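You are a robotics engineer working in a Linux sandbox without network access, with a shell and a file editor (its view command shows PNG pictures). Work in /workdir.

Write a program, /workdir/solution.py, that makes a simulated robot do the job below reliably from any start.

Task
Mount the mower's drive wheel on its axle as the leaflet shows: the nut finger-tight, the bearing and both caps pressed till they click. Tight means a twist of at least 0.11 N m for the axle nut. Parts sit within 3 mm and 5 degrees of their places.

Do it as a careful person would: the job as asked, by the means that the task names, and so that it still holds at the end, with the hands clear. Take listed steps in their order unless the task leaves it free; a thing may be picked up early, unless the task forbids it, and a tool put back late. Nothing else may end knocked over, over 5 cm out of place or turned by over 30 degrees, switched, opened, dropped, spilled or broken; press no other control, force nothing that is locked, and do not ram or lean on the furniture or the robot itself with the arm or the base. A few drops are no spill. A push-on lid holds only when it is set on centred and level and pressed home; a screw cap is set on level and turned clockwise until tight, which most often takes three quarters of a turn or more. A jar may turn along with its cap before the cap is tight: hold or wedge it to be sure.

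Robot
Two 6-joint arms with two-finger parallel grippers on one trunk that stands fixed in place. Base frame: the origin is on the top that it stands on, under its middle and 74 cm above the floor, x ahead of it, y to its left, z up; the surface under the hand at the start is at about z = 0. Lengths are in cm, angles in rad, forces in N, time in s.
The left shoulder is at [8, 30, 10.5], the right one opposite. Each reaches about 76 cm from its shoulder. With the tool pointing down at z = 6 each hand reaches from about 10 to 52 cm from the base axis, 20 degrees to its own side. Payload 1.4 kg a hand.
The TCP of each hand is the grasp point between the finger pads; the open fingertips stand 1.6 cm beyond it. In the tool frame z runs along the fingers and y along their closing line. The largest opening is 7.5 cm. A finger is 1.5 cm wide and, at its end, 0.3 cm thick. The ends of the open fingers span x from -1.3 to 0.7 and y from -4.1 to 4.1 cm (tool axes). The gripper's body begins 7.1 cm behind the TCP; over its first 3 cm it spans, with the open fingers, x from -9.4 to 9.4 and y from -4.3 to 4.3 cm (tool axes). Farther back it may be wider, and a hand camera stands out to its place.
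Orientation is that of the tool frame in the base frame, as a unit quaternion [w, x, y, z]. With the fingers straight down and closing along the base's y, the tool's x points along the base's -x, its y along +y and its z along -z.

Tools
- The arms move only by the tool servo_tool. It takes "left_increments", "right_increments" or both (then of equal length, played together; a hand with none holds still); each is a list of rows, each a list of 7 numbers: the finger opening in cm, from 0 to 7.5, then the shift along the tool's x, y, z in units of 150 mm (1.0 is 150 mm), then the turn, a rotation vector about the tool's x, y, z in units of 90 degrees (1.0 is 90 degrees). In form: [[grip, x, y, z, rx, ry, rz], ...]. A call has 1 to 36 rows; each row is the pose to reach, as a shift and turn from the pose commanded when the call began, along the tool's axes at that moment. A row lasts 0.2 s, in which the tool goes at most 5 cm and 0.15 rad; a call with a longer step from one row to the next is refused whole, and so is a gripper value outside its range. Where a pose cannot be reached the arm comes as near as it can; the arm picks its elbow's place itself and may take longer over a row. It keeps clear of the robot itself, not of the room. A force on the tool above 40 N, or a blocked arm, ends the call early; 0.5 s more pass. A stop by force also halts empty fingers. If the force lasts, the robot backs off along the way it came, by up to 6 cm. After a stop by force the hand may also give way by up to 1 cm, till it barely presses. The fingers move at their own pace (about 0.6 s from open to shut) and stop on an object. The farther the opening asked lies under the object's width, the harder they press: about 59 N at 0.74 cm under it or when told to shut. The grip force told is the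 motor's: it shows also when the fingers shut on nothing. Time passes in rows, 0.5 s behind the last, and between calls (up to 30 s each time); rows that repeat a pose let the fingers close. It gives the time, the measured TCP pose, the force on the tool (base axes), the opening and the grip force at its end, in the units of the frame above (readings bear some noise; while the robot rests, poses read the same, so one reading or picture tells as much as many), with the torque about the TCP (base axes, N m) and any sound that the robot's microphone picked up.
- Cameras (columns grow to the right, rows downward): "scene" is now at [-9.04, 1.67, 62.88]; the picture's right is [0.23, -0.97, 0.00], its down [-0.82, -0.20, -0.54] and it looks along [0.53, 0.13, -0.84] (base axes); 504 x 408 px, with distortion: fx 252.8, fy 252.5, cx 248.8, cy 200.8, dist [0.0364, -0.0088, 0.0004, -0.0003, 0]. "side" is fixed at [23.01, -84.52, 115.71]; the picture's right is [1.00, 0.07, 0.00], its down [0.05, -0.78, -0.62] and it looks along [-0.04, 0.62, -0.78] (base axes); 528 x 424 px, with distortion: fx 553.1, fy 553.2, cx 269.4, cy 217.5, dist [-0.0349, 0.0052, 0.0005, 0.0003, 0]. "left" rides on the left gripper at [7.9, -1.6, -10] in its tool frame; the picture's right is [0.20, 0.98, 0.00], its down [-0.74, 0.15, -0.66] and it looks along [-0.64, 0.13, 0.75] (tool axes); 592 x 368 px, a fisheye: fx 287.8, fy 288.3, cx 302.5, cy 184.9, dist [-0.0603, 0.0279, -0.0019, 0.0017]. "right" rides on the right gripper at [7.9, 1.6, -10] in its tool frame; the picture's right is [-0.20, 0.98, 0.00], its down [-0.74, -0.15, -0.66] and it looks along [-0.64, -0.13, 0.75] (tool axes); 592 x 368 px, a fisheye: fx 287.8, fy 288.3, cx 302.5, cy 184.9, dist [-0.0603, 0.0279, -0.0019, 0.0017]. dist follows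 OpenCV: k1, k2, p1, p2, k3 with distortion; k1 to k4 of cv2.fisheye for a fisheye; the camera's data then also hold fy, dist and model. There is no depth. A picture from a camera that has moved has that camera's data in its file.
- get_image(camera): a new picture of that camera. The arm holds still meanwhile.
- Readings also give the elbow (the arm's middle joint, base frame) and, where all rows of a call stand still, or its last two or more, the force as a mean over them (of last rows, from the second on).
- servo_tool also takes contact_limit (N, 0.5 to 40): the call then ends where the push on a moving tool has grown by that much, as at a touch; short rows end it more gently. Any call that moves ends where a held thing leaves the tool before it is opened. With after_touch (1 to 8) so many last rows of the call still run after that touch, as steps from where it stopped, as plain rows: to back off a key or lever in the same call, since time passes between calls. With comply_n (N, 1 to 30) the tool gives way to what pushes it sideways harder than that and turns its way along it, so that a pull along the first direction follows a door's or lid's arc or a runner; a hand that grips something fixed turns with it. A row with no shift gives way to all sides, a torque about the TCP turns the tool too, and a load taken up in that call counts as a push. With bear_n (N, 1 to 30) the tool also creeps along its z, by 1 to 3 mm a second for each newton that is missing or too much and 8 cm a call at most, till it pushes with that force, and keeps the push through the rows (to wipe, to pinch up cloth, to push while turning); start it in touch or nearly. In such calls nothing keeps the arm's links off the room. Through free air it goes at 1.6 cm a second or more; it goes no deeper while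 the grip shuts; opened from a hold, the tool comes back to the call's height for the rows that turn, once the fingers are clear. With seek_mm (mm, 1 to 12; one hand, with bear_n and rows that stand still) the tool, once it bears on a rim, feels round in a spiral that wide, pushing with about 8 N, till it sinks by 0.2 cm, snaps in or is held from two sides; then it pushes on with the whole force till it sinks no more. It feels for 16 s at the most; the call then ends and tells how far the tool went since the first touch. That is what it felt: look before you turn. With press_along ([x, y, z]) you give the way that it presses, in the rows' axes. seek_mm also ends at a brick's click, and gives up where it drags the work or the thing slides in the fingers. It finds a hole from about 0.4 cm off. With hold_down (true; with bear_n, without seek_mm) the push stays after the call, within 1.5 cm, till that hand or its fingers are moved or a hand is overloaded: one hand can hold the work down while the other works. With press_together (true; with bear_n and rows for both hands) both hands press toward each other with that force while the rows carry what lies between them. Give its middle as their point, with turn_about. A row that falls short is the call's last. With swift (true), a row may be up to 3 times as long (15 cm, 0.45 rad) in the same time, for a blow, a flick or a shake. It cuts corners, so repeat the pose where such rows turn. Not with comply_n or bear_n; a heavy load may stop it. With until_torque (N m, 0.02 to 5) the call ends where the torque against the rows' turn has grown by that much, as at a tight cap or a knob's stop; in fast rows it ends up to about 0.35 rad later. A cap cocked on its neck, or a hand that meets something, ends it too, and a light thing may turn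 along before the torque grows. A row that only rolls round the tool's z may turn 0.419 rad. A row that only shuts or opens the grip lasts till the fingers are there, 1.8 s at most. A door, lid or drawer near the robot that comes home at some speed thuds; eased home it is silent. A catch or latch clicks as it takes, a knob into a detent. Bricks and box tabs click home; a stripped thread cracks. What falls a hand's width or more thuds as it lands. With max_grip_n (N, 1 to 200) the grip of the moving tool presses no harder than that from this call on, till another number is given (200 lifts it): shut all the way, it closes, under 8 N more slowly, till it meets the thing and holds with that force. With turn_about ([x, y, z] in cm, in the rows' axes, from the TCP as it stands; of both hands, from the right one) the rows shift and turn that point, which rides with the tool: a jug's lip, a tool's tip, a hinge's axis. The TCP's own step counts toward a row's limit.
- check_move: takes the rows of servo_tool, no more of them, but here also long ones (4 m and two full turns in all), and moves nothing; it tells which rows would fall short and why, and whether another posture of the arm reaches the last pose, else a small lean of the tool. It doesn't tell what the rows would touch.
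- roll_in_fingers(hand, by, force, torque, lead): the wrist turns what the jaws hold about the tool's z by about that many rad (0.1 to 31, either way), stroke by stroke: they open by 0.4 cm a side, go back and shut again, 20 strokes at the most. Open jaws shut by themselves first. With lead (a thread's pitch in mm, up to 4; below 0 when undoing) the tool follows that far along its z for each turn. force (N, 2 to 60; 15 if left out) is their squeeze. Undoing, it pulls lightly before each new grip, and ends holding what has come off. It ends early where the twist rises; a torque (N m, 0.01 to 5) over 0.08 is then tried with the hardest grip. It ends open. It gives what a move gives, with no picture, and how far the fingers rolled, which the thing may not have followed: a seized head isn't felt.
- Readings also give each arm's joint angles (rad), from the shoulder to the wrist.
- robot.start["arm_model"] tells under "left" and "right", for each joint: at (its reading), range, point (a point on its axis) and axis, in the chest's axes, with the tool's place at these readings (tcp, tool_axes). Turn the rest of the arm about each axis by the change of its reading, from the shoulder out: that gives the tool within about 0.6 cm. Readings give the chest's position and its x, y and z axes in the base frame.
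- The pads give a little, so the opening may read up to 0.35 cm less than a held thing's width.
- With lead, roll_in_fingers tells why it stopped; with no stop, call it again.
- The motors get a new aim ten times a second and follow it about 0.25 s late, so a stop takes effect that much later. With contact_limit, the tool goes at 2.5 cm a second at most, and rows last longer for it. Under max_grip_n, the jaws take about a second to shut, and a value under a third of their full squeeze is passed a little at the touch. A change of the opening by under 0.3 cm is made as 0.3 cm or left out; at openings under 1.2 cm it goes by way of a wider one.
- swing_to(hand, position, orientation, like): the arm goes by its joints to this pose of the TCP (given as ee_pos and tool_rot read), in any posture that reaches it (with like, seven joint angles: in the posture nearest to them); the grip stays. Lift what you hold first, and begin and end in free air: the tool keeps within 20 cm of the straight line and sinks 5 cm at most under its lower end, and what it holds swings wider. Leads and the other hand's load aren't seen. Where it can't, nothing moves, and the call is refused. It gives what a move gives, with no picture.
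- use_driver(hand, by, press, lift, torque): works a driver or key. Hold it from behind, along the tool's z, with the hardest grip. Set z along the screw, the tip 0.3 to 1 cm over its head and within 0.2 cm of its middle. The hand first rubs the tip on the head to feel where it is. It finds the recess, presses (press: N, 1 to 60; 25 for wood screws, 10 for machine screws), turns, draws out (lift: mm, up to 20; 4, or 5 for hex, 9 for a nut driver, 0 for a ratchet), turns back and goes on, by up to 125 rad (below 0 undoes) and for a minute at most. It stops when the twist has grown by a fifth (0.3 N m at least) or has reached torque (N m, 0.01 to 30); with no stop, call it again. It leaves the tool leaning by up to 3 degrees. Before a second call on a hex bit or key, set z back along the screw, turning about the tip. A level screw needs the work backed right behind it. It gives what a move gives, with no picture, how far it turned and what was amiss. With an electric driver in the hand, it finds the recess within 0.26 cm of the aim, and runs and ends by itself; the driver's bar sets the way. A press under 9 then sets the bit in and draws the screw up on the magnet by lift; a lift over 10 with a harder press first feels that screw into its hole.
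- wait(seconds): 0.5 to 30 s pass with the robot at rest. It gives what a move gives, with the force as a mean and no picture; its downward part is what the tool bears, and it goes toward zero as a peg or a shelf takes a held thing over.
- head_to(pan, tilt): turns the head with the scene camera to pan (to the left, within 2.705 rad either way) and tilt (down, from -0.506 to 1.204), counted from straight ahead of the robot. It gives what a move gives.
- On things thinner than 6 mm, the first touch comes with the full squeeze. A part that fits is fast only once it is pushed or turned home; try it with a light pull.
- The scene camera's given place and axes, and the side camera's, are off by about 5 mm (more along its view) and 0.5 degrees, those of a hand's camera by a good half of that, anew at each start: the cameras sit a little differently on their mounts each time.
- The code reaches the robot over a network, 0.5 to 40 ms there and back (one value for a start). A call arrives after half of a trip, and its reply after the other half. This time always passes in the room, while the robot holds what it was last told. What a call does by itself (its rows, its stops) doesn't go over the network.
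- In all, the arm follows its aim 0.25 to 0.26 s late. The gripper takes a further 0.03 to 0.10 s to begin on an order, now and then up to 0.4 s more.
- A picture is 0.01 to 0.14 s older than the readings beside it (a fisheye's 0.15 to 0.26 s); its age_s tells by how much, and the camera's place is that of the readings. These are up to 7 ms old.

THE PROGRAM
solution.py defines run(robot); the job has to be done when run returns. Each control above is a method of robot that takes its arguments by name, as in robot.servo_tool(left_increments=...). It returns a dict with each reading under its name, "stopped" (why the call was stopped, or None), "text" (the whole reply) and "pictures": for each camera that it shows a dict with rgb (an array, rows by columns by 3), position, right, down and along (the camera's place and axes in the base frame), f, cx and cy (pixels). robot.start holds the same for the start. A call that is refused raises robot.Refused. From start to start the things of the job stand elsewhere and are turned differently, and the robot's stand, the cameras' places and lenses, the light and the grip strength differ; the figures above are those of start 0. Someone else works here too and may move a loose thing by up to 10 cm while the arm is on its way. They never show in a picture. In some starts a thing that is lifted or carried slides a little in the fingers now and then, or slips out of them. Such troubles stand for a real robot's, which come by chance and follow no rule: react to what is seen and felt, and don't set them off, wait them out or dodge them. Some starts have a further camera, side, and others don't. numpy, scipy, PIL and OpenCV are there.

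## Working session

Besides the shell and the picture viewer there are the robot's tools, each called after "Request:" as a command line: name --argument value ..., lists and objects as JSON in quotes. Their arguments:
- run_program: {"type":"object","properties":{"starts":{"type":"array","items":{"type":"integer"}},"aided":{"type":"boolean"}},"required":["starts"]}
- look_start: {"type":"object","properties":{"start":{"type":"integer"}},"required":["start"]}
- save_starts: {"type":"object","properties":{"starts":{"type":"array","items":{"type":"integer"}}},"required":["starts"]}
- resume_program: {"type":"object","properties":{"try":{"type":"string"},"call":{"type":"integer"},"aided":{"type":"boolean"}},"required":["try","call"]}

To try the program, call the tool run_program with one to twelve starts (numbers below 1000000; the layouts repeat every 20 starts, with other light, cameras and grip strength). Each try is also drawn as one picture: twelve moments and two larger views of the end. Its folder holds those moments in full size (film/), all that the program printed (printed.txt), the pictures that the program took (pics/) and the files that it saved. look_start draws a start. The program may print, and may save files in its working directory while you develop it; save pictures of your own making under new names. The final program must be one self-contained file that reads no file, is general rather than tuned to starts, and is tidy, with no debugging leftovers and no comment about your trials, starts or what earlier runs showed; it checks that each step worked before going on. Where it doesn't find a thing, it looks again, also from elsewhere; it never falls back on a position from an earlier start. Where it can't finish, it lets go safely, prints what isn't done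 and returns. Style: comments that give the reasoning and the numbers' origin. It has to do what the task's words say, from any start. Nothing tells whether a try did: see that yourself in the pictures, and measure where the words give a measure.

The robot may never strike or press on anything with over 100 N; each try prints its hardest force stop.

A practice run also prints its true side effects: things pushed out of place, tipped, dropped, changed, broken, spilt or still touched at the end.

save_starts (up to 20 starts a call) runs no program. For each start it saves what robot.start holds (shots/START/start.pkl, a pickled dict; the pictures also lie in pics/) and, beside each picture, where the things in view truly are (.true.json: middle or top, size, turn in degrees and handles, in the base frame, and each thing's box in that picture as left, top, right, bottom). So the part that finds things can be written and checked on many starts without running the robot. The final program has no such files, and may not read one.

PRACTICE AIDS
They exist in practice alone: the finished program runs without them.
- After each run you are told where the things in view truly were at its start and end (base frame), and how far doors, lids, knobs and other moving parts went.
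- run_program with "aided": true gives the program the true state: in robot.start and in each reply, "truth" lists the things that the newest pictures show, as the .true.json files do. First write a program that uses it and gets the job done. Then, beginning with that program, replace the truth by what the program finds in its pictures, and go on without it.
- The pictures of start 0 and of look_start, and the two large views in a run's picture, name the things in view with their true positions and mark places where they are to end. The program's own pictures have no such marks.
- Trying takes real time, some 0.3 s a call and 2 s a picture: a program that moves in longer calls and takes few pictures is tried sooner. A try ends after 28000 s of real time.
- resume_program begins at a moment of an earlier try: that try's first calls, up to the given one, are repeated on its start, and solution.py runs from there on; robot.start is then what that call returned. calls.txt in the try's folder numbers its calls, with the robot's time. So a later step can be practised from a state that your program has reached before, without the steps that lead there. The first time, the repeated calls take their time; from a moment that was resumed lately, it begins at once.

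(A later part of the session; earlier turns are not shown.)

```bash
cd /workdir && sed -n 271,520p src/g_job.py
```

```text
            if part is NUT:              # with the wrist wound back for a long first stroke
                price -= 4 * arm.roll(tools).clip(None, 1.8)
            turn = cheapest(turns, price)
        over = max(part.entry + 2.2, AXLE_TOP + 1 - part.seat if part in (WHEEL, HUB_CAP) else 0)
        travel(arm, raised(spun(self.seat(part), turn), over) @ inv(arm.hold), self.heights(arm))
        # Going down in short steps keeps the joints' friction one-sided, so that it can be steered out.
        for gaps in ([1.7, 1.25, .9], [.6, .35]):
            cam = arm.look()
            self.see_load(arm, cam)
            self.see_assembly(cam)
            seat = spun(self.seat(part), turn)
            self.lower(arm, seat, part.entry + np.array(gaps), True)
        return seat

    def slide_on(self, seat, entry, step):
        """Takes the held part past the height where it enters; gives the seat as it then proved to be.

        The wrist is too soft to drag a part that sits on the rim, so it is lifted and tried a step aside."""
        arm = self.main
        for i, aside in enumerate(seat @ frame(np.r_[[0 * UP], ring(step, 0, 6)[[0, 3, 1, 4, 2, 5]]])):
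            if i:
                self.lower(arm, aside, entry + np.array([.8, .55, .3]), True)
            if self.lower(arm, aside, [entry - .1, max(entry - 1.1, -.5)]) < entry - .5:
                return aside
        raise Trouble(f'the {arm.load.name} does not slide on')

    def wiggle(self, seat, aim, enough):
        """Lowers the held part; while it stays over `enough`, it is turned to and fro for hole or teeth to match."""
        arm = self.main
        for turn in rad([0, 3, 8, 8]):
            if turn:
                poses = spun(raised(seat, max(aim, self.height(arm, seat) - 1.2)), turn * np.array([1, 0, -1, 0]))
                arm.follow(arm.reach(poses @ inv(arm.hold))[0], .2, .02, rest=1)
                self.log(f'  wiggle {turn:.2f} at', np.round(twist(inv(seat) @ arm.pose @ arm.hold) * [1, 1, 1, 57.3, 57.3, 57.3], 2), 'F', arm.read('force'))  # DBG
            height = self.lower(arm, seat, np.arange(aim, max(self.height(arm, seat) - .5, aim + .1), 1.3)[::-1])
            if height < enough:
                return
        raise Trouble(f'the {arm.load.name} stops {height:.1f} cm over its seat')

    def press(self):
        """Presses ever harder (the fits take 5 to 25 N) and tells whether it clicked."""
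        arm = self.main
        for force in (10, 16, 22, 28, 34):
            if self.clicks:
                break
            arm.bear(force)
            self.log('  press', force, np.round(twist(arm.pose), 2), 'F', arm.read('force'), arm.read('torque'), 'clicks', self.clicks)  # DBG
        arm.bear(1)
        return self.clicks > 0

    def set_on(self, part):
        """Puts the held part on its seat and lets go; the caps are pressed home in the same grip."""
        arm, seat = self.main, self.hover(part)
        self.clicks = 0
        if part.entry > .5 and part is not NUT:
            seat = self.slide_on(seat, part.entry, .33)
        else:                            # these enter too little to tell it by their height
            self.lower(arm, seat, part.entry + np.array([0, -.4, -.9]))
        if part is NUT:
            return self.start_nut(seat)
        if part in (SHIELD, WHEEL):      # under the thread their holes have only 0.05 cm of play
            seat = self.slide_on(seat, part.entry - THREAD, .17)
        if part is SHIELD:               # its side hole has to pass over the shaft
            shaft = SHAFT_TOP - part.seat
            self.lower(arm, seat, shaft + np.array([1.5, .5, .2]), True)
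            self.wiggle(seat, shaft - 1.1, shaft - .5)
        # The bearing is let go 0.6 cm early, where the fingertips meet the hub; it drops the rest.
        rest = .6 if part is BEARING else 0
        self.wiggle(seat, rest - .6, rest + .5)
        if part in (PINION_CAP, HUB_CAP) and not self.press() and self.tries < 3:
            raise Trouble(f'the {part.name} does not click')
        self.let_go(arm, max(AXLE_TOP - part.seat, part.height) - part.tips - rest + 1.5)

    def inspect(self, part):
        """Looks at the assembly from over the axle; gives the part's pose if it is on its seat, else None."""
        arm = self.main
        self.dropped.setdefault(part, self.seat(part)[:3, 3])
        cam = self.look_down(arm, self.base.at, 13.5)
        if cam is None:
            raise Trouble('there is no room for the hand over the axle')
        self.mounted.add(part)
        self.see_assembly(cam, part)
        pose = self.seat(part)
        if part in (BEARING, NUT):       # these may still stand up to 1 cm high
            pose = scan(arm.placed(cam), pose, part.edges(cam.eye(pose)), np.outer(np.arange(0, 1.1, .04), UP))[1]
        fit = locate(arm.placed(cam), part, pose, .25, np.arange(0, part.repeat + .01, rad(5)) if part is not SHIELD else [0], give=.1)
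        self.show(cam, 'seated ' + part.name, fit)  # DBG
        self.log('  seated', np.round(twist(inv(self.seat(part)) @ fit.pose) * [1, 1, 1, 57.3, 57.3, 57.3], 2))  # DBG
        if fit.share > SEATED:
            del self.dropped[part]
            return fit.pose
        self.mounted.remove(part)

    def press_top(self, part):
        """Presses a seated part home with the fingertips, which for the bearing stand astride the axle."""
        arm, seat = self.main, self.seat(part)
        grasps = grasp_pose(part.height, rad(np.arange(0, 360, 10)))
        arm.hold = inv(cheapest(grasps, self.seat_strain(part, seat @ grasps)))
        arm.grip = 1.9 if part is BEARING else 0.
        travel(arm, raised(seat, 3) @ inv(arm.hold), self.heights(arm))
        self.lower(arm, seat, [2.3, 1.8, 1.3, .9], True)
        self.lower(arm, seat, [.3, -.6])
        clicked = self.press()
        arm.lift(3)
        if not clicked:
            raise Trouble(f'the {part.name} does not click')

    # ---- the nut

    def stroke(self, nut, start, end, pace=.12, **options):
        """Turns the hand about the nut's axis, clockwise from above for growing angles."""
        arm = self.main
        q, room = arm.reach(spun(nut, -np.linspace(start, end, 13)) @ inv(arm.hold))
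        if room.min() < 0:
            raise Trouble('the wrist cannot turn so far')
        arm.follow(q, turn=pace, rest=1, **options)
        self.log(f'  stroke {np.degrees(start):.0f} {np.degrees(end):.0f}', np.round(twist(inv(nut) @ arm.pose @ arm.hold) * [1, 1, 1, 57.3, 57.3, 57.3], 2), arm.read('force'), arm.read('torque'), arm.read('opening'), 'j5', np.round(arm.angles[5], 2), np.round((arm.aim - arm.angles)[5] * 1e3))  # DBG

    def start_nut(self, seat):
        """Gives the nut half a turn under a light push, and lets go once a light pull shows that it has caught."""
        arm = self.main
        nut = raised(seat, self.height(arm, seat))
        self.stroke(raised(nut, -.5), 0, np.pi)
        nut = spun(nut, -np.pi)
        if self.lower(arm, nut, [1.2]) > .45:
            raise Trouble('the axle nut has not caught its thread')
        self.lower(arm, nut, [0])
        self.let_go(arm, 2.5)
        self.nut_turns = NUT_TURNS - .5

    def tighten(self, seen):
        """Runs the nut down in strokes of a third of a turn, then draws it up by its torque."""
        arm, sweep, angle = self.main, rad(120), 0.
        arm.hold = inv(grasp_pose(NUT.tips, np.pi / 2))
        flats = spun(self.seat(NUT), yaw_of(inv(self.seat(NUT)) @ seen) + rad(np.arange(0, 360, 60)))
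        seat = cheapest(flats, np.abs(arm.roll(flats @ inv(arm.hold)) - sweep / 2))
        nut = raised(seat, PITCH * max(self.nut_turns, 0))
        arm.grip = 3.3
        travel(arm, raised(nut, 2.5) @ inv(arm.hold), self.heights(arm))
        self.lower(arm, nut, [1.5, .7, 0], True)
        for _ in range(5 * NUT_TURNS):
            arm.fingers(0)
            if abs(arm.read('opening') - NUT.width) > .4:
                raise Trouble('the axle nut is not between the fingers')
            try:                         # the arm halts 0.25 s late, so the last turns go slowly
                self.stroke(raised(nut, -.15), angle, sweep, .12 if self.nut_turns > 1.9 else .03, until_torque=.15)
            except Trouble:
                if self.draw_up():
                    return self.let_go(arm, 3)
                angle = min(-yaw_of(inv(nut) @ arm.pose @ arm.hold), sweep)
                continue
            self.nut_turns, angle = self.nut_turns - 1 / 3, 0.
            nut = raised(seat, PITCH * max(self.nut_turns, 0))
            arm.fingers(3.3)
            self.stroke(nut, sweep, 0)
            arm.steer(arm.reach(nut @ inv(arm.hold))[0], .4)
        raise Trouble('the axle nut does not come tight')

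    def draw_up(self):
        """Turns the gripped nut on in small steps, each worth 0.1 N m on a tight nut; tells whether it got tight."""
        arm = self.main
        here, arm.lag = arm.pose, np.zeros(6)
        for angle in np.arange(2, 16) * .012:
            arm.follow([arm.reach(spun(here, angle))[0]], rest=3)
            self.log('  draw', round(angle, 3), arm.read('torque'), arm.read('opening'), np.round((arm.aim - arm.angles)[5] * 1e3))  # DBG
            if arm.read('torque')[2] > TIGHT and abs(arm.read('opening') - NUT.width) < .4:
                arm.follow([arm.angles], rest=1)
                return True
        return False

    # ---- the steps in their order

    def recover(self):
        """Gets the working hand free after a mishap, keeping a part only if it is well gripped."""
        arm = self.busy
        if arm is None:
            return
        arm.follow([arm.angles - arm.lag], rest=1)
        if not arm.holds:
            if arm.load:
                self.dropped[arm.load.upright] = (arm.pose @ arm.hold)[:3, 3]
            arm.load = None
            arm.fingers(max(arm.read('opening') + 1.3, 3))
        pose = arm.pose
        lowest = (pose @ arm.hold)[2, 3] if arm.load else pose[2, 3] - TIP
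        at_axle = self.base and norm(pose[:2, 3] - self.base.at[:2]) < 7
        arm.lift(np.clip((AXLE_TOP + 1 if at_axle or not arm.load else 4) - lowest, .5, 8))

    def persist(self, step, part):
        """Repeats a step until it works. Each attempt begins from how things stand after the last."""
        self.tries = self.clicks = 0
        for attempt in range(ATTEMPTS):
            try:
                if attempt:
                    self.recover()
                return step(part)
            except Trouble as trouble:
                print('Trouble:', trouble)
                self.log('TROUBLE', part.name, trouble)  # DBG
        raise Trouble(f'no attempt with the {part.name} worked')

    def mount(self, part):
        """One step of the leaflet."""
        if self.busy and self.busy.load and not self.ready:
            self.put_down(self.busy)
        pose = self.inspect(part) if self.tries and not self.main.load and part not in self.places else None
        if pose is None:
            if not self.main.load:
                self.fetch(part)
            self.tries += 1
            self.ready = self.tries % 2 == 1             # after two tries in one grip it is gripped anew
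            self.set_on(part)
            pose = self.inspect(part)
        if pose is None:
            raise Trouble(f'the {part.name} is not on its seat')
        if part is NUT:
            self.tighten(pose)
        elif part in (PINION_CAP, BEARING, HUB_CAP) and not self.clicks:
            self.press_top(part)
        self.done.append(part)

    def withdraw(self):
        """Leaves the hands empty and clear of the work."""
        self.recover()
        if self.busy and self.busy.load:
            self.put_down(self.busy)
        if self.busy:
            self.park(self.busy)


def run(robot):
    job = Job(robot)
    try:
        job.survey()
        job.save('surveyed')  # DBG
        for part in (WHEEL, GEAR, PINION_CAP, BEARING, NUT, HUB_CAP):        # the wheel is tall enough to be in a hand's way
            job.persist(job.make_room, part)
        for part in PARTS:
            job.save('before_' + part.name.replace(' ', '_'))  # DBG
            job.persist(job.mount, part)
    except Trouble as trouble:
        print('Stopped:', trouble)
    try:
        job.withdraw()
    except Trouble as trouble:
        print('The hands could not be put away:', trouble)
    left = [part.name for part in PARTS if part not in job.done]
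    print('Not mounted: ' + ', '.join(left) if left else 'The drive wheel is mounted.')
```

```bash
cd /workdir && cat dev/lg.sh; wc -l runs/040_start18/log.txt; grep -n "TROUBLE" runs/040_start18/log.txt | cut -c1-220 | head -60
```

```text
#!/bin/bash
# lg.sh run from to [n]
grep -v -e "calibrate" -e "  fit .* held" -e " seat:" -e "stopped: None {}" /workdir/runs/$1/log.txt | cut -c1-${W:-190} | awk "/$2/,/${3:-zzzz}/" | head -${4:-70}
1559 runs/040_start18/log.txt
120:[89 244s] TROUBLE pinion cap the right arm fell short of [ 4.1 17.4  5.4]
147:[108 317s] TROUBLE pinion cap the right arm fell short of [ 4.1 17.2  5.5]
175:[128 390s] TROUBLE pinion cap the right arm fell short of [ 3.6 17.2  5.5]
203:[148 459s] TROUBLE pinion cap the right arm fell short of [ 3.9 17.4  5.6]
231:[169 531s] TROUBLE pinion cap the right arm fell short of [ 3.5 17.2  5.5]
260:[190 600s] TROUBLE pinion cap the right arm fell short of [ 3.9 17.1  5.6]
289:[212 671s] TROUBLE pinion cap the right arm fell short of [ 3.5 17.2  5.5]
321:[236 743s] TROUBLE pinion cap the right arm fell short of [ 3.9 17.1  5.6]
355:[263 818s] TROUBLE pinion cap something keeps the right hand from [ 4.4 17.2  4.5]
389:[288 889s] TROUBLE pinion cap something keeps the right hand from [ 3.5 17.2  4.5]
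396:[293 894s] TROUBLE pinion cap the right arm fell short of [ 11.2 -49.3  15. ]
402:[298 899s] TROUBLE pinion cap the right arm fell short of [ 11.2 -49.3  15. ]
408:[303 904s] TROUBLE pinion cap the right arm fell short of [ 11.2 -49.3  15. ]
414:[308 909s] TROUBLE pinion cap the right arm fell short of [ 11.2 -49.3  15. ]
420:[313 914s] TROUBLE pinion cap the right arm fell short of [ 11.2 -49.3  15. ]
426:[318 918s] TROUBLE pinion cap the right arm fell short of [ 11.2 -49.3  15. ]
432:[323 923s] TROUBLE pinion cap the right arm fell short of [ 11.2 -49.3  15. ]
438:[328 928s] TROUBLE pinion cap the right arm fell short of [ 11.2 -49.3  15. ]
475:[361 931s] TROUBLE wheel bearing the right arm fell short of [ 11.2 -49.3  15. ]
512:[397 938s] TROUBLE wheel bearing the right arm fell short of [ 11.2 -49.3  15. ]
549:[433 944s] TROUBLE wheel bearing the right arm fell short of [ 11.2 -49.3  15. ]
586:[469 951s] TROUBLE wheel bearing the right arm fell short of [ 11.2 -49.3  15. ]
623:[505 957s] TROUBLE wheel bearing the right arm fell short of [ 11.2 -49.3  15. ]
660:[541 963s] TROUBLE wheel bearing the right arm fell short of [ 11.2 -49.3  15. ]
697:[577 970s] TROUBLE wheel bearing the right arm fell short of [ 11.2 -49.3  15. ]
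734:[613 976s] TROUBLE wheel bearing the right arm fell short of [ 11.2 -49.3  15. ]
771:[649 983s] TROUBLE wheel bearing the right arm fell short of [ 11.2 -49.3  15. ]
777:[651 985s] TROUBLE pinion cap the right arm fell short of [ 11.2 -49.3  15. ]
783:[656 990s] TROUBLE pinion cap the right arm fell short of [ 11.2 -49.3  15. ]
789:[661 994s] TROUBLE pinion cap the right arm fell short of [ 11.2 -49.3  15. ]
795:[666 999s] TROUBLE pinion cap the right arm fell short of [ 11.2 -49.3  15. ]
801:[671 1004s] TROUBLE pinion cap the right arm fell short of [ 11.2 -49.3  15. ]
807:[676 1009s] TROUBLE pinion cap the right arm fell short of [ 11.2 -49.3  15. ]
813:[681 1013s] TROUBLE pinion cap the right arm fell short of [ 11.2 -49.3  15. ]
819:[686 1018s] TROUBLE pinion cap the right arm fell short of [ 11.2 -49.3  15. ]
825:[691 1023s] TROUBLE pinion cap the right arm fell short of [ 11.2 -49.3  15. ]
847:[708 1026s] TROUBLE pinion gear the right arm fell short of [ 11.2 -49.3  15. ]
869:[728 1033s] TROUBLE pinion gear the right arm fell short of [ 11.2 -49.3  15. ]
891:[748 1039s] TROUBLE pinion gear the right arm fell short of [ 11.2 -49.3  15. ]
913:[768 1046s] TROUBLE pinion gear the right arm fell short of [ 11.2 -49.3  15. ]
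935:[788 1052s] TROUBLE pinion gear the right arm fell short of [ 11.2 -49.3  15. ]
957:[808 1059s] TROUBLE pinion gear the right arm fell short of [ 11.2 -49.3  15. ]
979:[828 1065s] TROUBLE pinion gear the right arm fell short of [ 11.2 -49.3  15. ]
1001:[848 1071s] TROUBLE pinion gear the right arm fell short of [ 11.2 -49.3  15. ]
1023:[868 1077s] TROUBLE pinion gear the right arm fell short of [ 11.2 -49.3  15. ]
1030:[871 1080s] TROUBLE axle nut the right arm fell short of [ 11.2 -49.3  15. ]
1037:[877 1085s] TROUBLE axle nut the right arm fell short of [ 11.2 -49.3  15. ]
1044:[883 1090s] TROUBLE axle nut the right arm fell short of [ 11.2 -49.3  15. ]
1051:[889 1095s] TROUBLE axle nut the right arm fell short of [ 11.2 -49.3  15. ]
1058:[895 1100s] TROUBLE axle nut the right arm fell short of [ 11.2 -49.3  15. ]
1065:[901 1105s] TROUBLE axle nut the right arm fell short of [ 11.2 -49.3  15. ]
1072:[907 1110s] TROUBLE axle nut the right arm fell short of [ 11.2 -49.3  15. ]
1079:[913 1115s] TROUBLE axle nut the right arm fell short of [ 11.2 -49.3  15. ]
1086:[919 1120s] TROUBLE axle nut the right arm fell short of [ 11.2 -49.3  15. ]
1092:[921 1122s] TROUBLE pinion cap the right arm fell short of [ 11.2 -49.3  15. ]
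1098:[926 1127s] TROUBLE pinion cap the right arm fell short of [ 11.2 -49.3  15. ]
1104:[931 1132s] TROUBLE pinion cap the right arm fell short of [ 11.2 -49.3  15. ]
1110:[936 1136s] TROUBLE pinion cap the right arm fell short of [ 11.2 -49.3  15. ]
1116:[941 1141s] TROUBLE pinion cap the right arm fell short of [ 11.2 -49.3  15. ]
1122:[946 1146s] TROUBLE pinion cap the right arm fell short of [ 11.2 -49.3  15. ]
```

```bash
cd /workdir && grep -n "TROUBLE" runs/040_start5/log.txt | cut -c1-220; cat dev/drv_full.py
```

```text
120:[108 205s] TROUBLE dust shield the dust shield is not where it was seen
141:[128 232s] TROUBLE dust shield injected drop
278:[247 447s] TROUBLE pinion gear the left arm was stopped: stopped in row 4 (left hand): the held thing left the tool; the commanded pose is now the measured one
379:[329 597s] TROUBLE pinion cap injected drop
562:[471 917s] TROUBLE drive wheel the drive wheel lies out of reach
581:[508 978s] TROUBLE drive wheel the drive wheel lies out of reach
599:[539 1031s] TROUBLE drive wheel the drive wheel lies out of reach
import sys
sys.path.insert(0,'/workdir/dev')
from dbg import *
ST['limit']=4500
```

```bash
cd /workdir && sed -n 358,402p runs/040_start18/log.txt | cut -c1-420
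```

```text
[265 827s]   travel left 3616 [[11.2, 49.3, 15.0], [2.7, 13.3, 24.0], [2.7, 13.3, 12.0]]
[268 834s]   travel left 198 [[2.7, 13.3, 12.0], [2.7, 13.3, 19.0], [2.7, 13.3, 12.0]]
[271 841s]   travel left 476 [[2.7, 13.3, 12.0], [2.7, 13.3, 19.0], [2.7, 13.3, 12.0]]
[273 845s] WHERE pinion cap [ 3.7 18.5  0.8]
[273 845s] TRUTH pinion cap [4.4, 18.7, 0.9] 179.0 84 [-0.5, 2.3]
[273 845s]   candidate [ 3.9 18.5  0.8] 28.3 [0.91 0.89 0.78]
[273 845s]   candidate [-0.8  9.5  0.8] -9.8 [0.45 0.24 0.15]
[273 845s]   candidate [ 0.7 27.2  1. ] -1.5 [0.43 0.39 0.  ]
[273 845s]   candidate [ 6.2 10.5  0.9] -7.6 [0.39 0.37 0.1 ]
[273 845s]   fit 82 pic 56 lying pinion cap 29: share 0.91 seen 1.00 [  3.91  18.5    0.82  59.95  64.38 -70.86]
[273 845s]   fit 83 pic 57 lying pinion cap 30: share 0.89 seen 1.00 [  3.69  18.54   0.83  59.77  66.16 -69.28]
[273 845s]   fit 84 pic 58 lying pinion cap 26: share 0.78 seen 1.00 [  3.79  18.56   0.9   64.24  69.49 -67.59]
[273 845s]   fit 85 pic 56 fallen pinion cap: share 0.94 seen 1.00 [  3.87  17.93   0.21  -0.15  -0.17 -85.85]
[273 845s] calibrate left [0.6 1.7 1.1 2.  1.2 1.  1.8 2.  2.1 1.1 0.9 0.8] dq [-0.17  0.61 -0.05 -1.16 -1.66 -2.02  0.25  0.79] foot [-0.73 -0.31  0.05] [ 0.03 -0.7 ] mount [-0.02  0.17 -0.07] last [ 3.837 17.937 -1.5    0.279]
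[273 845s]   fit 86 pic 57 fallen pinion cap: share 0.87 seen 1.00 [  3.8   17.99   0.19   0.06   0.07 -84.79]
[273 845s] calibrate left [1.8 1.1 2.  1.2 1.  1.8 1.9 2.1 1.1 0.9 1.1 1.1] dq [-0.16  0.62 -0.04 -1.17 -1.65 -2.02  0.25  0.78] foot [-0.73 -0.32  0.05] [ 0.01 -0.7 ] mount [-0.02  0.17 -0.07] last [ 3.841 17.957 -1.491  0.27 ]
[273 845s]   fit 87 pic 58 fallen pinion cap: share 0.57 seen 1.00 [  3.83  17.98   0.29   0.02   0.03 -86.22]
[273 845s] calibrate left [1.1 2.  1.2 1.1 1.8 2.  2.1 1.1 0.9 1.1 1.2 1.7] dq [-0.18  0.61 -0.05 -1.12 -1.66 -2.03  0.26  0.78] foot [-0.72 -0.34  0.03] [ 0.01 -0.72] mount [-0.02  0.17 -0.07] last [ 3.855 17.963 -1.493  0.256]
[274 845s]    check left hand would fall short: row 7 (row 7: the arm would meet the robot's body; short by 5.3 cm and 0.0 rad; no clear posture reaches the last pose fro
[275 845s]    check left hand would fall short: row 7 (row 7: the arm would meet the robot's body; short by 4.9 cm and 0.0 rad; another posture of the arm reaches the las
[276 845s]    check left hand would fall short: row 7 (row 7: the arm would meet the robot's body; short by 5.4 cm and 0.052 rad; no clear posture reaches the last pose f
[277 845s]    check left hand would fall short: row 6, 7 (row 6: the arm would meet the robot's body; short by 0.4 cm and 0.087 rad; no clear posture reaches the last pos
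[278 845s]    check left hand would fall short: row 6, 7 (row 6: the arm would meet the robot's body; short by 0.3 cm and 0.087 rad; no clear posture reaches the last pos
[279 845s]    check left hand would fall short: row 6, 7 (row 6: the arm would meet the robot's body; short by 0.5 cm and 0.07 rad; no clear posture reaches the last pose
[280 845s]    check left hand would fall short: row 6, 7 (row 6: the arm would meet the robot's body; short by 0.5 cm and 0.07 rad; no clear posture reaches the last pose
[281 845s]    check right hand would fall short: row 6, 7 (row 6: the arm would meet the other arm; short by 9.6 cm and 0.175 rad; no clear posture reaches the last pose 
[281 845s] choose fallen pinion cap 231 right False lean 32
[281 845s]   travel left 1734 [[2.7, 13.3, 12.0], [11.2, 49.3, 24.0], [11.2, 49.3, 15.0]]
[283 877s]   travel right 559 [[11.2, -49.3, 15.0], [3.5, 17.2, 5.5], [3.5, 17.2, 5.5]]
[288 889s]   settled 1 [-1.93  1.53  1.24 -0.11 -0.03  0.02] lag [ 10.2  50.  -50.   50.    2.   28.4]
[288 889s] TRUTH pinion cap [4.4, 18.7, 0.9] 179.0 84 [-0.5, 2.3]
[288 889s] TROUBLE pinion cap something keeps the right hand from [ 3.5 17.2  4.5]
[289 891s]    SHORT right row 4 (row 4: the arm would meet the robot's body; short by 0.7 cm and 0.017 rad)
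[291 893s]    SHORT right row 2 (row 2: the arm would meet the robot's body; short by 0.6 cm and 0.0 rad)
[291 893s]   travel right 3310 [[11.2, -49.3, 15.0]]
[292 894s]    SHORT right row 1 (row 1: the arm would meet the robot's body; short by 1.4 cm and 0.035 rad)
[293 894s]    SHORT right row 1 (row 1: the arm would meet the robot's body; short by 3.5 cm and 0.105 rad)
[293 894s] TRUTH pinion cap [4.4, 18.7, 0.9] 179.0 84 [-0.5, 2.3]
[293 894s] TROUBLE pinion cap the right arm fell short of [ 11.2 -49.3  15. ]
[296 898s]    SHORT right row 1 (row 1: the arm would meet the robot's body; short by 0.4 cm and 0.0 rad)
[296 898s]   travel right 3304 [[11.2, -49.3, 15.0]]
[297 899s]    SHORT right row 1 (row 1: the arm would meet the robot's body; short by 1.3 cm and 0.017 rad)
[298 899s]    SHORT right row 1 (row 1: the arm would meet the robot's body; short by 3.3 cm and 0.105 rad)
[298 899s] TRUTH pinion cap [4.4, 18.7, 0.9] 179.0 84 [-0.5, 2.3]
[298 899s] TROUBLE pinion cap the right arm fell short of [ 11.2 -49.3  15. ]
```

```bash
cd /workdir && sed -n 540,640p runs/040_start5/log.txt | grep -v "stopped: None {}" | cut -c1-260; grep -n "believe\|choose" runs/040_start5/log.txt | cut -c1-400
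```

```text
[456 896s]   seat moved [-0.08 -0.11 -0.04  0.34 -0.05 -0.05] 120
[456 896s]   fit 137 pic 121 seat: share 0.94 seen 0.44 [25.96 15.51 -0.04  0.34 -0.05 -0.14]
[457 897s]   lower 0.99 at [-0.    0.05  1.    0.15  0.02  0.15] F [1.3, 0.7, -0.2]
[458 898s]   lower 0.74 at [-0.04 -0.11  0.83 -0.21  0.03  0.  ] F [0.2, 0.6, 1.3]
[459 899s]   lower 0.39 at [-0.01 -0.03  0.41 -0.1   0.06  0.  ] F [-0.1, 0.5, 1.4]
[460 900s]   lower -0.01 at [-0.01  0.05  0.3   0.01  0.1   0.14] F [1.6, -0.6, 5.3]
[461 901s]   lower -0.51 at [-0.03  0.05  0.29 -0.35  0.11 -0.  ] F [2.4, -0.9, 7.9]
[462 902s]   lower -0.60 at [-0.03  0.05  0.29 -0.35  0.11 -0.  ] F [1.1, -1.3, 8.9]
[463 903s]   press 10 [30.74 15.49  6.18  0.81  3.02  0.  ] F [2.5, -1.0, 9.4] [-0.01, -0.04, 0.03] clicks 0
[464 905s]   press 16 [30.78 15.53  6.14  0.8   3.02  0.  ] F [1.4, -2.2, 15.0] [0.02, -0.06, -0.04] clicks 0
[465 906s]   press 22 [30.77 15.51  6.11  0.8   3.02 -0.  ] F [0.7, -0.3, 19.8] [0.04, -0.11, -0.04] clicks 0
[466 908s]    call servo_tool {} stopped: None {'heard': 'snap'}
[466 908s]   press 28 [31.   15.57  5.46  0.79  3.01  0.01] F [1.2, -1.1, 23.4] [-0.12, 0.06, 0.03] clicks 1
[467 911s]    call servo_tool {} stopped: None {'heard': 'pop'}
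[468 912s]    call servo_tool {'max_grip_n': 200} stopped: None {'heard': 'snap'}
[469 915s]   travel left 8 [[31.0, 15.7, 12.0], [26.0, 15.6, 13.5], [26.0, 15.6, 13.5]]
[471 917s]   seat moved [-0.11 -0.04  0.01  0.16 -0.01 -0.2 ] 129
[471 917s]   fit 138 pic 122 seat: share 0.94 seen 0.48 [25.93 15.58  0.01  0.16 -0.01 -0.28]
[471 917s]   fit 139 pic 122 seated pinion cap: share 0.97 seen 1.00 [30.98 15.6   3.94  0.18  0.01 -0.28]
[471 917s]   seated [ 0.05  0.06 -0.07  0.02  0.02 -0.  ]
[471 917s] == saved before_drive_wheel at call 471 real 1163
[471 917s] TRUTH drive wheel [27.1, 45.3, 2.2] 66.0 0 [0.0, 4.4]
[471 917s] TROUBLE drive wheel the drive wheel lies out of reach
[475 920s]   travel left 761 [[26.2, 15.7, 15.5], [11.2, 49.3, 24.0], [11.2, 49.3, 15.0]]
[483 933s]   travel left 2829 [[11.2, 49.3, 15.0], [22.4, 18.5, 24.0], [22.4, 18.5, 16.0]]
[486 940s]   travel left 15 [[12.8, 11.2, 16.0]]
[488 943s]   travel left 245 [[12.8, 11.2, 16.0], [11.2, 49.3, 24.0], [11.2, 49.3, 15.0]]
[490 950s]   travel right 6 [[16.0, -47.3, 16.0]]
[492 953s]   travel right 13 [[23.3, -40.0, 16.0]]
[494 956s]   travel right 13 [[26.0, -30.0, 16.0]]
[496 959s]   travel right 15 [[22.4, -18.5, 16.0]]
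[498 962s]   travel right 15 [[12.8, -11.2, 16.0]]
[500 965s]   travel right 60 [[12.8, -11.2, 16.0], [11.2, -49.3, 15.0], [11.2, -49.3, 15.0]]
[508 978s] believe drive wheel [54.8  1.5] 0.44
[508 978s] TRUTH drive wheel [27.1, 45.3, 2.2] 66.0 0 [0.0, 4.4]
[508 978s] TROUBLE drive wheel the drive wheel lies out of reach
[514 985s]   travel left 2829 [[11.2, 49.3, 15.0], [22.4, 18.5, 24.0], [22.4, 18.5, 16.0]]
[517 992s]   travel left 15 [[12.8, 11.2, 16.0]]
[519 995s]   travel left 245 [[12.8, 11.2, 16.0], [11.2, 49.3, 24.0], [11.2, 49.3, 15.0]]
[521 1003s]   travel right 6 [[16.0, -47.3, 16.0]]
[523 1005s]   travel right 13 [[23.3, -40.0, 16.0]]
[525 1008s]   travel right 13 [[26.0, -30.0, 16.0]]
[527 1011s]   travel right 15 [[22.4, -18.5, 16.0]]
[529 1015s]   travel right 15 [[12.8, -11.2, 16.0]]
[531 1018s]   travel right 60 [[12.8, -11.2, 16.0], [11.2, -49.3, 15.0], [11.2, -49.3, 15.0]]
[539 1031s] believe drive wheel [50.4  0.9] 0.39
[539 1031s] TRUTH drive wheel [27.1, 45.3, 2.2] 66.0 0 [0.0, 4.4]
[539 1031s] TROUBLE drive wheel the drive wheel lies out of reach
[545 1038s]   travel left 2829 [[11.2, 49.3, 15.0], [22.4, 18.5, 24.0], [22.4, 18.5, 16.0]]
[548 1045s]   travel left 15 [[12.8, 11.2, 16.0]]
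[550 1049s]   travel left 245 [[12.8, 11.2, 16.0], [11.2, 49.3, 24.0], [11.2, 49.3, 15.0]]
[552 1057s]   travel right 6 [[16.0, -47.3, 16.0]]
[554 1059s]   travel right 13 [[23.3, -40.0, 16.0]]
[556 1062s]   travel right 13 [[26.0, -30.0, 16.0]]
[558 1066s]   travel right 15 [[22.4, -18.5, 16.0]]
[560 1069s]   travel right 15 [[12.8, -11.2, 16.0]]
[562 1073s]   travel right 60 [[12.8, -11.2, 16.0], [11.2, -49.3, 15.0], [11.2, -49.3, 15.0]]
[570 1086s] believe drive wheel [25.5 46.5] 0.41
[570 1086s] TRUTH drive wheel [27.1, 45.3, 2.2] 66.0 0 [0.0, 4.4]
[571 1086s] choose drive wheel 1714 left True lean 8
[571 1086s]   travel left 410 [[11.2, 49.3, 15.0], [25.3, 46.4, 24.0], [25.3, 46.4, 15.0]]
[573 1091s]   fit 140 pic 163 drive wheel: share 0.94 seen 0.93 [26.7  44.73 -0.17 -0.15 -0.11 -0.  ]
[573 1091s] calibrate left [0.9 0.5 0.5 1.4 0.8 1.6 2.3 1.9 1.4 1.2 1.  0.9] dq [-0.2   0.65 -0.18 -2.12 -0.9  -1.54  0.63  0.73] foot [-1.32 -0.33  0.01] [ 0.04 -1.05] mount [ 0.28  0.12 -0.12] last [26.691 44.738 -0.004 -0.139]
[574 1091s] choose drive wheel 6 left True lean 8
[574 1091s]   travel left 10 [[26.5, 44.6, 7.6]]
[577 1098s]   settled 1 [ 0.01 -0.03  0.05 -0.14  0.39  0.  ] lag [11.6 16.2  0.4 -7.7  7.8  4.7]
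[578 1098s]   fit 141 pic 164 drive wheel: share 0.99 seen 0.89 [26.66 44.79 -0.02  0.02  0.16 -0.22]
[578 1098s] calibrate left [0.5 0.5 1.4 0.8 1.7 2.3 1.9 1.4 1.2 1.  2.  1.8] dq [-0.2   0.68 -0.2  -2.14 -0.92 -1.53  0.62  0.73] foot [-1.33 -0.31  0.01] [ 0.04 -1.07] mount [ 0.28  0.12 -0.12] last [26.682 44.779 -0.003 -0.077]
[579 1099s]   settled 0 [-0.01 -0.04  0.02 -0.13  0.29 -0.01] lag [11.6 16.2  0.4 -7.7  7.8  4.7]
[581 1100s]   load moved [-0.01  0.12  0.01  0.02  0.08 -0.  ] opening 4.08
[581 1100s]   fit 142 pic 165 held drive wheel: share 0.96 seen 0.82 [26.69 44.8  -0.03 -0.02  0.04 -0.3 ]
[583 1103s]   load moved [ 0.01  0.01 -0.07  0.17 -0.21 -0.  ] opening 4.05
[583 1103s]   fit 143 pic 166 held drive wheel: share 0.92 seen 0.82 [25.96 44.51  1.84 -0.88  1.3  -0.26]
[583 1103s]   travel left 47 [[26.4, 44.7, 12.0], [23.0, 17.6, 19.0], [25.7, 15.7, 14.9]]
[585 1108s]   load moved [ 0.    0.    0.    0.01  0.03 -0.  ] opening 4.05
[585 1108s]   fit 144 pic 167 held drive wheel: share 0.91 seen 0.82 [ 25.65  15.67   9.5   -0.15   0.37 -60.02]
[585 1108s]   seat moved [ 0.  0.  0.  0.  0. -0.] 0
[585 1108s]   fit 145 pic 167 seat: share 0.00 seen 0.00 [26.04 15.62  0.    0.    0.   -0.08]
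[586 1110s]   lower 6.35 at [-0.33 -0.18  6.23 -0.43  0.32  0.34] F [1.6, 1.2, -2.6]
[587 1110s]   lower 5.90 at [-0.14 -0.09  5.82 -0.35  0.08  0.33] F [0.0, 0.4, -2.4]
[588 1111s]   lower 5.55 at [-0.03 -0.02  5.51 -0.17 -0.06  0.12] F [1.2, 0.3, -2.1]
[589 1111s]   load moved [-0.   -0.    0.   -0.    0.03 -0.  ] opening 4.05
4:[6 6s] believe {'dust shield': ([29.9, -6.8], 0.97), 'pinion gear': ([40.8, -23.3], 0.99), 'pinion cap': ([44.5, -2.5], 0.95), 'wheel bearing': ([19.2, -22.8], 0.94), 'axle nut': ([11.7, 11.8], 0.99), 'hub cap': ([13.3, -5.7], 0.91)}
6:[8 10s] believe {}
9:[11 18s] believe {}
15:[18 28s] believe {}
65:[46 88s] believe {'dust shield': ([29.3, -7.1], 0.97), 'pinion gear': ([41.3, -23.7], 0.99), 'pinion cap': ([44.5, -2.5], 0.95), 'wheel bearing': ([19.2, -22.8], 0.96), 'axle nut': ([11.7, 11.8], 0.99), 'hub cap': ([13.3, -5.7], 0.91)}
83:[79 154s] believe drive wheel [52.6  4.1] 0.45
90:[80 154s] choose axle nut 12 right False lean 8
94:[84 164s] choose axle nut 12 right False lean 8
116:[103 187s] choose dust shield 9 left True lean 8
121:[111 211s] believe dust shield [24.4 -8.3] 0.81
123:[112 211s] choose dust shield 9 left True lean 8
128:[115 214s] choose dust shield 8 left True lean 0
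161:[141 254s] choose fallen dust shield 31 left False lean 16
189:[170 317s] choose dust shield 16 left True lean 8
194:[173 332s] choose dust shield 15 left True lean 0
236:[206 381s] choose pinion gear 16 right False lean 0
241:[211 394s] choose pinion gear 16 right False lean 0
261:[232 426s] choose pinion gear 5 left True lean 0
265:[236 434s] choose pinion gear 5 left True lean 0
297:[260 467s] choose pinion gear 5 left True lean 0
301:[263 498s] choose pinion gear 5 left True lean 0
337:[288 530s] choose pinion cap 595 right False lean 48
342:[294 545s] choose pinion cap 864 right False lean 40
362:[314 575s] choose pinion cap 5 left True lean 0
366:[318 583s] choose pinion cap 5 left True lean 0
404:[342 618s] choose fallen pinion cap 117 right False lean 24
444:[376 705s] choose fallen pinion cap 89 right False lean 24
484:[408 778s] choose fallen pinion cap 17 left False lean 16
515:[436 856s] choose pinion cap 6 left True lean 0
519:[439 876s] choose pinion cap 6 left True lean 0
579:[508 978s] believe drive wheel [54.8  1.5] 0.44
597:[539 1031s] believe drive wheel [50.4  0.9] 0.39
615:[570 1086s] believe drive wheel [25.5 46.5] 0.41
617:[571 1086s] choose drive wheel 1714 left True lean 8
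621:[574 1091s] choose drive wheel 6 left True lean 8
660:[602 1128s] choose wheel bearing 18 right False lean 0
665:[607 1142s] choose wheel bearing 17 right False lean 0
685:[626 1170s] choose wheel bearing 6 left True lean 8
689:[630 1177s] choose wheel bearing 6 left True lean 8
735:[667 1225s] choose axle nut 7 left True lean 0
739:[670 1228s] choose axle nut 8 left True lean 0
851:[792 1583s] choose hub cap 6 left True lean 8
855:[795 1587s] choose hub cap 6 left True lean 8
```

```bash
cd /workdir && sed -n 1,92p runs/040_start5/log.txt | grep -v "stopped: None {}" | grep -v calibrate | cut -c1-200; ls runs/040_start5 runs/040_start5/cams | head -60; cat dev/crop.py; cat dev/t_opt.py
```

```text
[6 6s] believe {'dust shield': ([29.9, -6.8], 0.97), 'pinion gear': ([40.8, -23.3], 0.99), 'pinion cap': ([44.5, -2.5], 0.95), 'wheel bearing': ([19.2, -22.8], 0.94), 'axle nut': ([11.7, 11.8], 0.99),
[6 6s]   travel left 35 [[33.0, 29.7, 15.5], [25.3, 24.8, 16.0], [25.3, 24.8, 16.0]]
[8 10s] believe {}
[8 10s]   travel left 48 [[25.3, 24.8, 16.0], [11.2, 49.3, 19.0], [11.2, 49.3, 15.0]]
[9 15s]   travel right 21 [[25.3, -24.8, 16.0]]
[11 18s] believe {}
[11 18s]   travel right 38 [[25.3, -24.8, 16.0], [11.2, -49.3, 15.0], [11.2, -49.3, 15.0]]
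[18 28s]   fit 1 pic 6 board: share 0.92 seen 1.00 [26.04 15.62 -0.   -0.01  0.01  0.25]
[18 28s] believe {}
[18 28s]   travel right 81 [[11.2, -49.3, 15.0], [14.4, -10.8, 15.5], [21.3, 4.8, 15.0]]
[21 38s]   fit 2 pic 9 base: share 0.95 seen 0.97 [26.05 15.72  0.56  0.88  1.09 -2.9 ]
[21 38s]   fit 3 pic 9 fingers: share 0.95 seen 1.00 [ 20.93   4.58  15.24 -94.29 145.04   7.22]
[21 38s]   travel right 10 [[19.3, 0.2, 20.0]]
[23 42s]   fit 4 pic 10 base: share 0.96 seen 1.00 [26.21 15.48  0.09  0.08  0.34 -0.43]
[23 42s]   fit 5 pic 10 fingers: share 0.90 seen 1.00 [ 19.38   0.16  19.85 -87.   132.38  18.52]
[23 42s]   travel right 13 [[16.7, 6.8, 14.0]]
[25 45s]   fit 6 pic 11 base: share 0.95 seen 0.93 [26.02 15.54 -0.08 -0.22  0.02  0.06]
[25 45s]   fit 7 pic 11 fingers: share 0.88 seen 1.00 [ 16.7    6.67  14.23 -77.14 147.33  -5.58]
[25 45s]   travel right 7 [[21.3, 4.8, 13.5]]
[27 48s]   fit 8 pic 12 base: share 0.96 seen 0.72 [26.09 15.64  0.13 -0.18  0.34 -0.28]
[27 48s]   fit 9 pic 12 fingers: share 0.94 seen 1.00 [ 21.23   4.92  13.86 -48.2  169.79   4.94]
[27 48s]   travel right 13 [[17.3, -4.4, 12.0]]
[29 51s]   fit 10 pic 13 base: share 0.95 seen 0.69 [25.89 15.56 -0.03  0.04 -0.02  0.28]
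[29 51s]   fit 11 pic 13 fingers: share 0.99 seen 1.00 [  17.38   -4.43   11.91   97.45 -150.82    0.41]
[29 51s]   travel right 13 [[21.3, 4.8, 13.5]]
[31 54s]   fit 12 pic 14 base: share 0.93 seen 0.85 [26.01 15.7  -0.06  0.06  0.08  0.17]
[31 54s]   fit 13 pic 14 fingers: share 0.93 seen 1.00 [  21.34    4.73   13.78 -135.21  112.1     1.97]
[31 54s]   travel right 84 [[19.7, 1.1, 13.5], [11.2, -49.3, 15.0], [11.2, -49.3, 15.0]]
[33 62s]   travel left 2998 [[11.2, 49.3, 15.0], [23.1, 17.8, 24.0], [26.0, 15.6, 15.0]]
[36 69s]   fit 14 pic 15 base: share 0.93 seen 0.94 [26.05 16.75  0.13  1.76  1.47  1.12]
[36 69s]   fit 15 pic 15 fingers: share 0.95 seen 1.00 [ 25.9   15.36  15.08  55.23 170.68   0.11]
[36 69s]   travel left 10 [[22.0, 18.5, 20.0]]
[38 73s]   fit 16 pic 16 base: share 0.93 seen 0.89 [26.05 15.62 -0.16 -0.35  0.27  0.4 ]
[38 73s]   fit 17 pic 16 fingers: share 0.99 seen 1.00 [ 21.96  18.3   20.02  48.01 148.72 -10.66]
[38 73s]   travel left 13 [[29.0, 19.7, 14.0]]
[40 76s]   fit 18 pic 17 base: share 0.95 seen 0.90 [26.01 15.59  0.03 -0.02  0.02  0.04]
[40 76s]   fit 19 pic 17 fingers: share 0.94 seen 1.00 [ 28.78  19.7   13.93  82.7  156.   -18.92]
[40 76s]   travel left 8 [[26.0, 15.6, 13.5]]
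[42 80s]   fit 20 pic 18 base: share 0.90 seen 0.70 [26.08 15.71 -0.01  0.13 -0.47 -0.18]
[42 80s]   fit 21 pic 18 fingers: share 0.99 seen 1.00 [  26.13   15.59   13.51 -142.97 -109.18    0.52]
[42 80s]   travel left 13 [[26.1, 15.6, 13.5], [19.8, 20.1, 12.0], [19.8, 20.1, 12.0]]
[44 84s]   fit 22 pic 19 base: share 0.97 seen 0.81 [26.05 15.69  0.01 -0.04 -0.04  0.23]
[44 84s]   fit 23 pic 19 fingers: share 0.99 seen 1.00 [ 19.78  19.91  12.01  56.37 170.91  -0.08]
[44 84s]   travel left 13 [[26.0, 15.6, 13.5]]
[46 88s]   fit 24 pic 20 base: share 0.95 seen 0.89 [26.08 15.61 -0.04 -0.29 -0.01  0.09]
[46 88s]   fit 25 pic 20 fingers: share 0.88 seen 1.00 [ 25.91  15.46  13.41 -52.24 172.24   0.01]
[46 88s] believe {'dust shield': ([29.3, -7.1], 0.97), 'pinion gear': ([41.3, -23.7], 0.99), 'pinion cap': ([44.5, -2.5], 0.95), 'wheel bearing': ([19.2, -22.8], 0.96), 'axle nut': ([11.7, 11.8], 0.99
[46 88s] == saved surveyed at call 46 real 150
[47 88s]   travel left 1123 [[26.0, 15.6, 15.5], [11.2, 49.3, 24.0], [11.2, 49.3, 15.0]]
[54 107s]   travel left 2859 [[11.2, 49.3, 15.0], [22.4, 18.5, 24.0], [22.4, 18.5, 16.0]]
[57 114s]   travel left 15 [[12.8, 11.2, 16.0]]
[59 118s]   travel left 259 [[12.8, 11.2, 16.0], [11.2, 49.3, 24.0], [11.2, 49.3, 15.0]]
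[61 125s]   travel right 6 [[16.0, -47.3, 16.0]]
[63 128s]   travel right 13 [[23.3, -40.0, 16.0]]
[65 131s]   travel right 13 [[26.0, -30.0, 16.0]]
[67 134s]   travel right 15 [[22.4, -18.5, 16.0]]
[69 138s]   travel right 15 [[12.8, -11.2, 16.0]]
[71 141s]   travel right 60 [[12.8, -11.2, 16.0], [11.2, -49.3, 15.0], [11.2, -49.3, 15.0]]
[79 154s] believe drive wheel [52.6  4.1] 0.45
[79 154s] TRUTH drive wheel [27.1, 45.3, 2.2] 66.0 0 [0.0, 4.4]
[79 154s] TRUTH pinion gear [41.5, -23.3, 0.7] 51.0 0 [0.0, 1.4]
[79 154s] TRUTH pinion cap [45.3, -2.5, 0.5] 154.0 0 [0.0, 1.0]
[79 154s] TRUTH wheel bearing [19.6, -22.3, 0.6] 59.0 0 [0.0, 1.2]
[79 154s] TRUTH axle nut [12.5, 12.1, 0.6] -138.0 0 [0.0, 1.2]
[79 154s] TRUTH axle nut [12.5, 12.1, 0.6] -138.0 0 [0.0, 1.2]
[80 154s] choose axle nut 12 right False lean 8
[80 154s]   travel right 96 [[11.2, -49.3, 15.0], [9.7, -3.3, 12.0], [11.7, 11.6, 5.8]]
[83 164s]   fit 26 pic 35 axle nut: share 0.94 seen 1.00 [11.97 11.59  0.1  -0.08 -0.05 44.32]
runs/040_start5:
calls.txt
cams
film
film.png
fits
log.txt
pics
printed.txt
solution.py
state_before_axle_nut.pkl
state_before_drive_wheel.pkl
state_before_dust_shield.pkl
state_before_hub_cap.pkl
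state_before_pinion_cap.pkl
state_before_pinion_gear.pkl
state_before_wheel_bearing.pkl
state_surveyed.pkl

runs/040_start5/cams:
001.pkl
002.pkl
003.pkl
004.pkl
005.pkl
006.pkl
007.pkl
008.pkl
009.pkl
010.pkl
011.pkl
012.pkl
013.pkl
014.pkl
015.pkl
016.pkl
017.pkl
018.pkl
019.pkl
020.pkl
021.pkl
022.pkl
023.pkl
024.pkl
025.pkl
026.pkl
027.pkl
028.pkl
029.pkl
030.pkl
031.pkl
032.pkl
033.pkl
034.pkl
035.pkl
036.pkl
037.pkl
038.pkl
039.pkl
040.pkl
import sys,pickle,cv2,numpy as np
# crop.py out run:n:cx,cy,half ...
ims=[]
for a in sys.argv[2:]:
    p=a.split(':'); d=pickle.load(open(f'/workdir/runs/{p[0]}/cams/{int(p[1]):03d}.pkl','rb')); im=d['rgb'][...,::-1]
    if len(p)>2:
        x,y,h=map(int,p[2].split(',')); im=cv2.resize(im[max(y-h,0):y+h,max(x-h,0):x+h],(400,400),interpolation=cv2.INTER_CUBIC)
    im=np.clip(im*1.4,0,255).astype(np.uint8)
    if d['fisheye']: im=im[::-1,::-1]
    im=np.ascontiguousarray(im); cv2.putText(im,a,(3,12),0,.4,(0,255,255)); ims.append(im)
c=3 if len(ims[0][0])<=400 else 2
while len(ims)%c: ims.append(ims[0]*0)
cv2.imwrite(sys.argv[1],np.vstack([np.hstack(ims[i:i+c]) for i in range(0,len(ims),c)]))
import sys; sys.path.insert(0,'/workdir/dev')
from zoom import *
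def state(run,call):
    best=None
    for l in open(f'/workdir/runs/{run}/log.txt'):
        if '== saved' in l and int(l.split('at call')[1].split()[0])<=call: best=l.split('saved ')[1].split()[0]
    return load(None,f'/workdir/runs/{run}/state_{best}.pkl')
def first_lying(run,name=None,skip=0):
    L=open(f'/workdir/runs/{run}/log.txt').read().splitlines()
    for i,l in enumerate(L):
        if ' lying ' in l and ' lying ' not in L[i-1]:
            part=part_named(l.split(' lying ')[1].split(':')[0].rsplit(' ',1)[0]); call=int(l[1:].split()[0])
            if name and part.name!=name: continue
            if skip: skip-=1; continue
            rows=[x for x in L[i:i+3] if ' lying ' in x]
            best=max(rows,key=lambda x:float(x.split(':')[0].rsplit(' ',1)[1]))
            v=np.array([float(t) for t in best.rsplit('[',1)[1].strip(']').split()]); pose=nudge(v/[1,1,1,57.3,57.3,57.3])
            cams=[getcam(run,int(x.split(' pic ')[1].split()[0])) for x in rows]
            job=state(run,call); job.places.pop(part,None); job.log=lambda *a:print('     ',*a)
            for cam in cams:
                arm=[a for a in job.arms if a.side==cam.side][0]; arm.error=cam.error; arm.placed(cam)
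            job.busy=arm
            return job,arm,part,pose,cams
if __name__=='__main__':
  for run in sys.argv[1:]:
    job,arm,part,pose,cams=first_lying(run,'drive wheel')
    f=Fallen(part,pose); job.places[f]=f.rests
    print(run,'radius',f.radius,'shape',f.shape,'tips',f.tips,'clear',f.clearance)
    for a in job.arms:
        g,p=job.grasps(a,f); s,c=job.spare_places(a,f)
        print(a.side,'grasp min',p.min(),'spots',len(s))
        s,c=job.spare_places(a,part); print('  upright spots',len(s))
```

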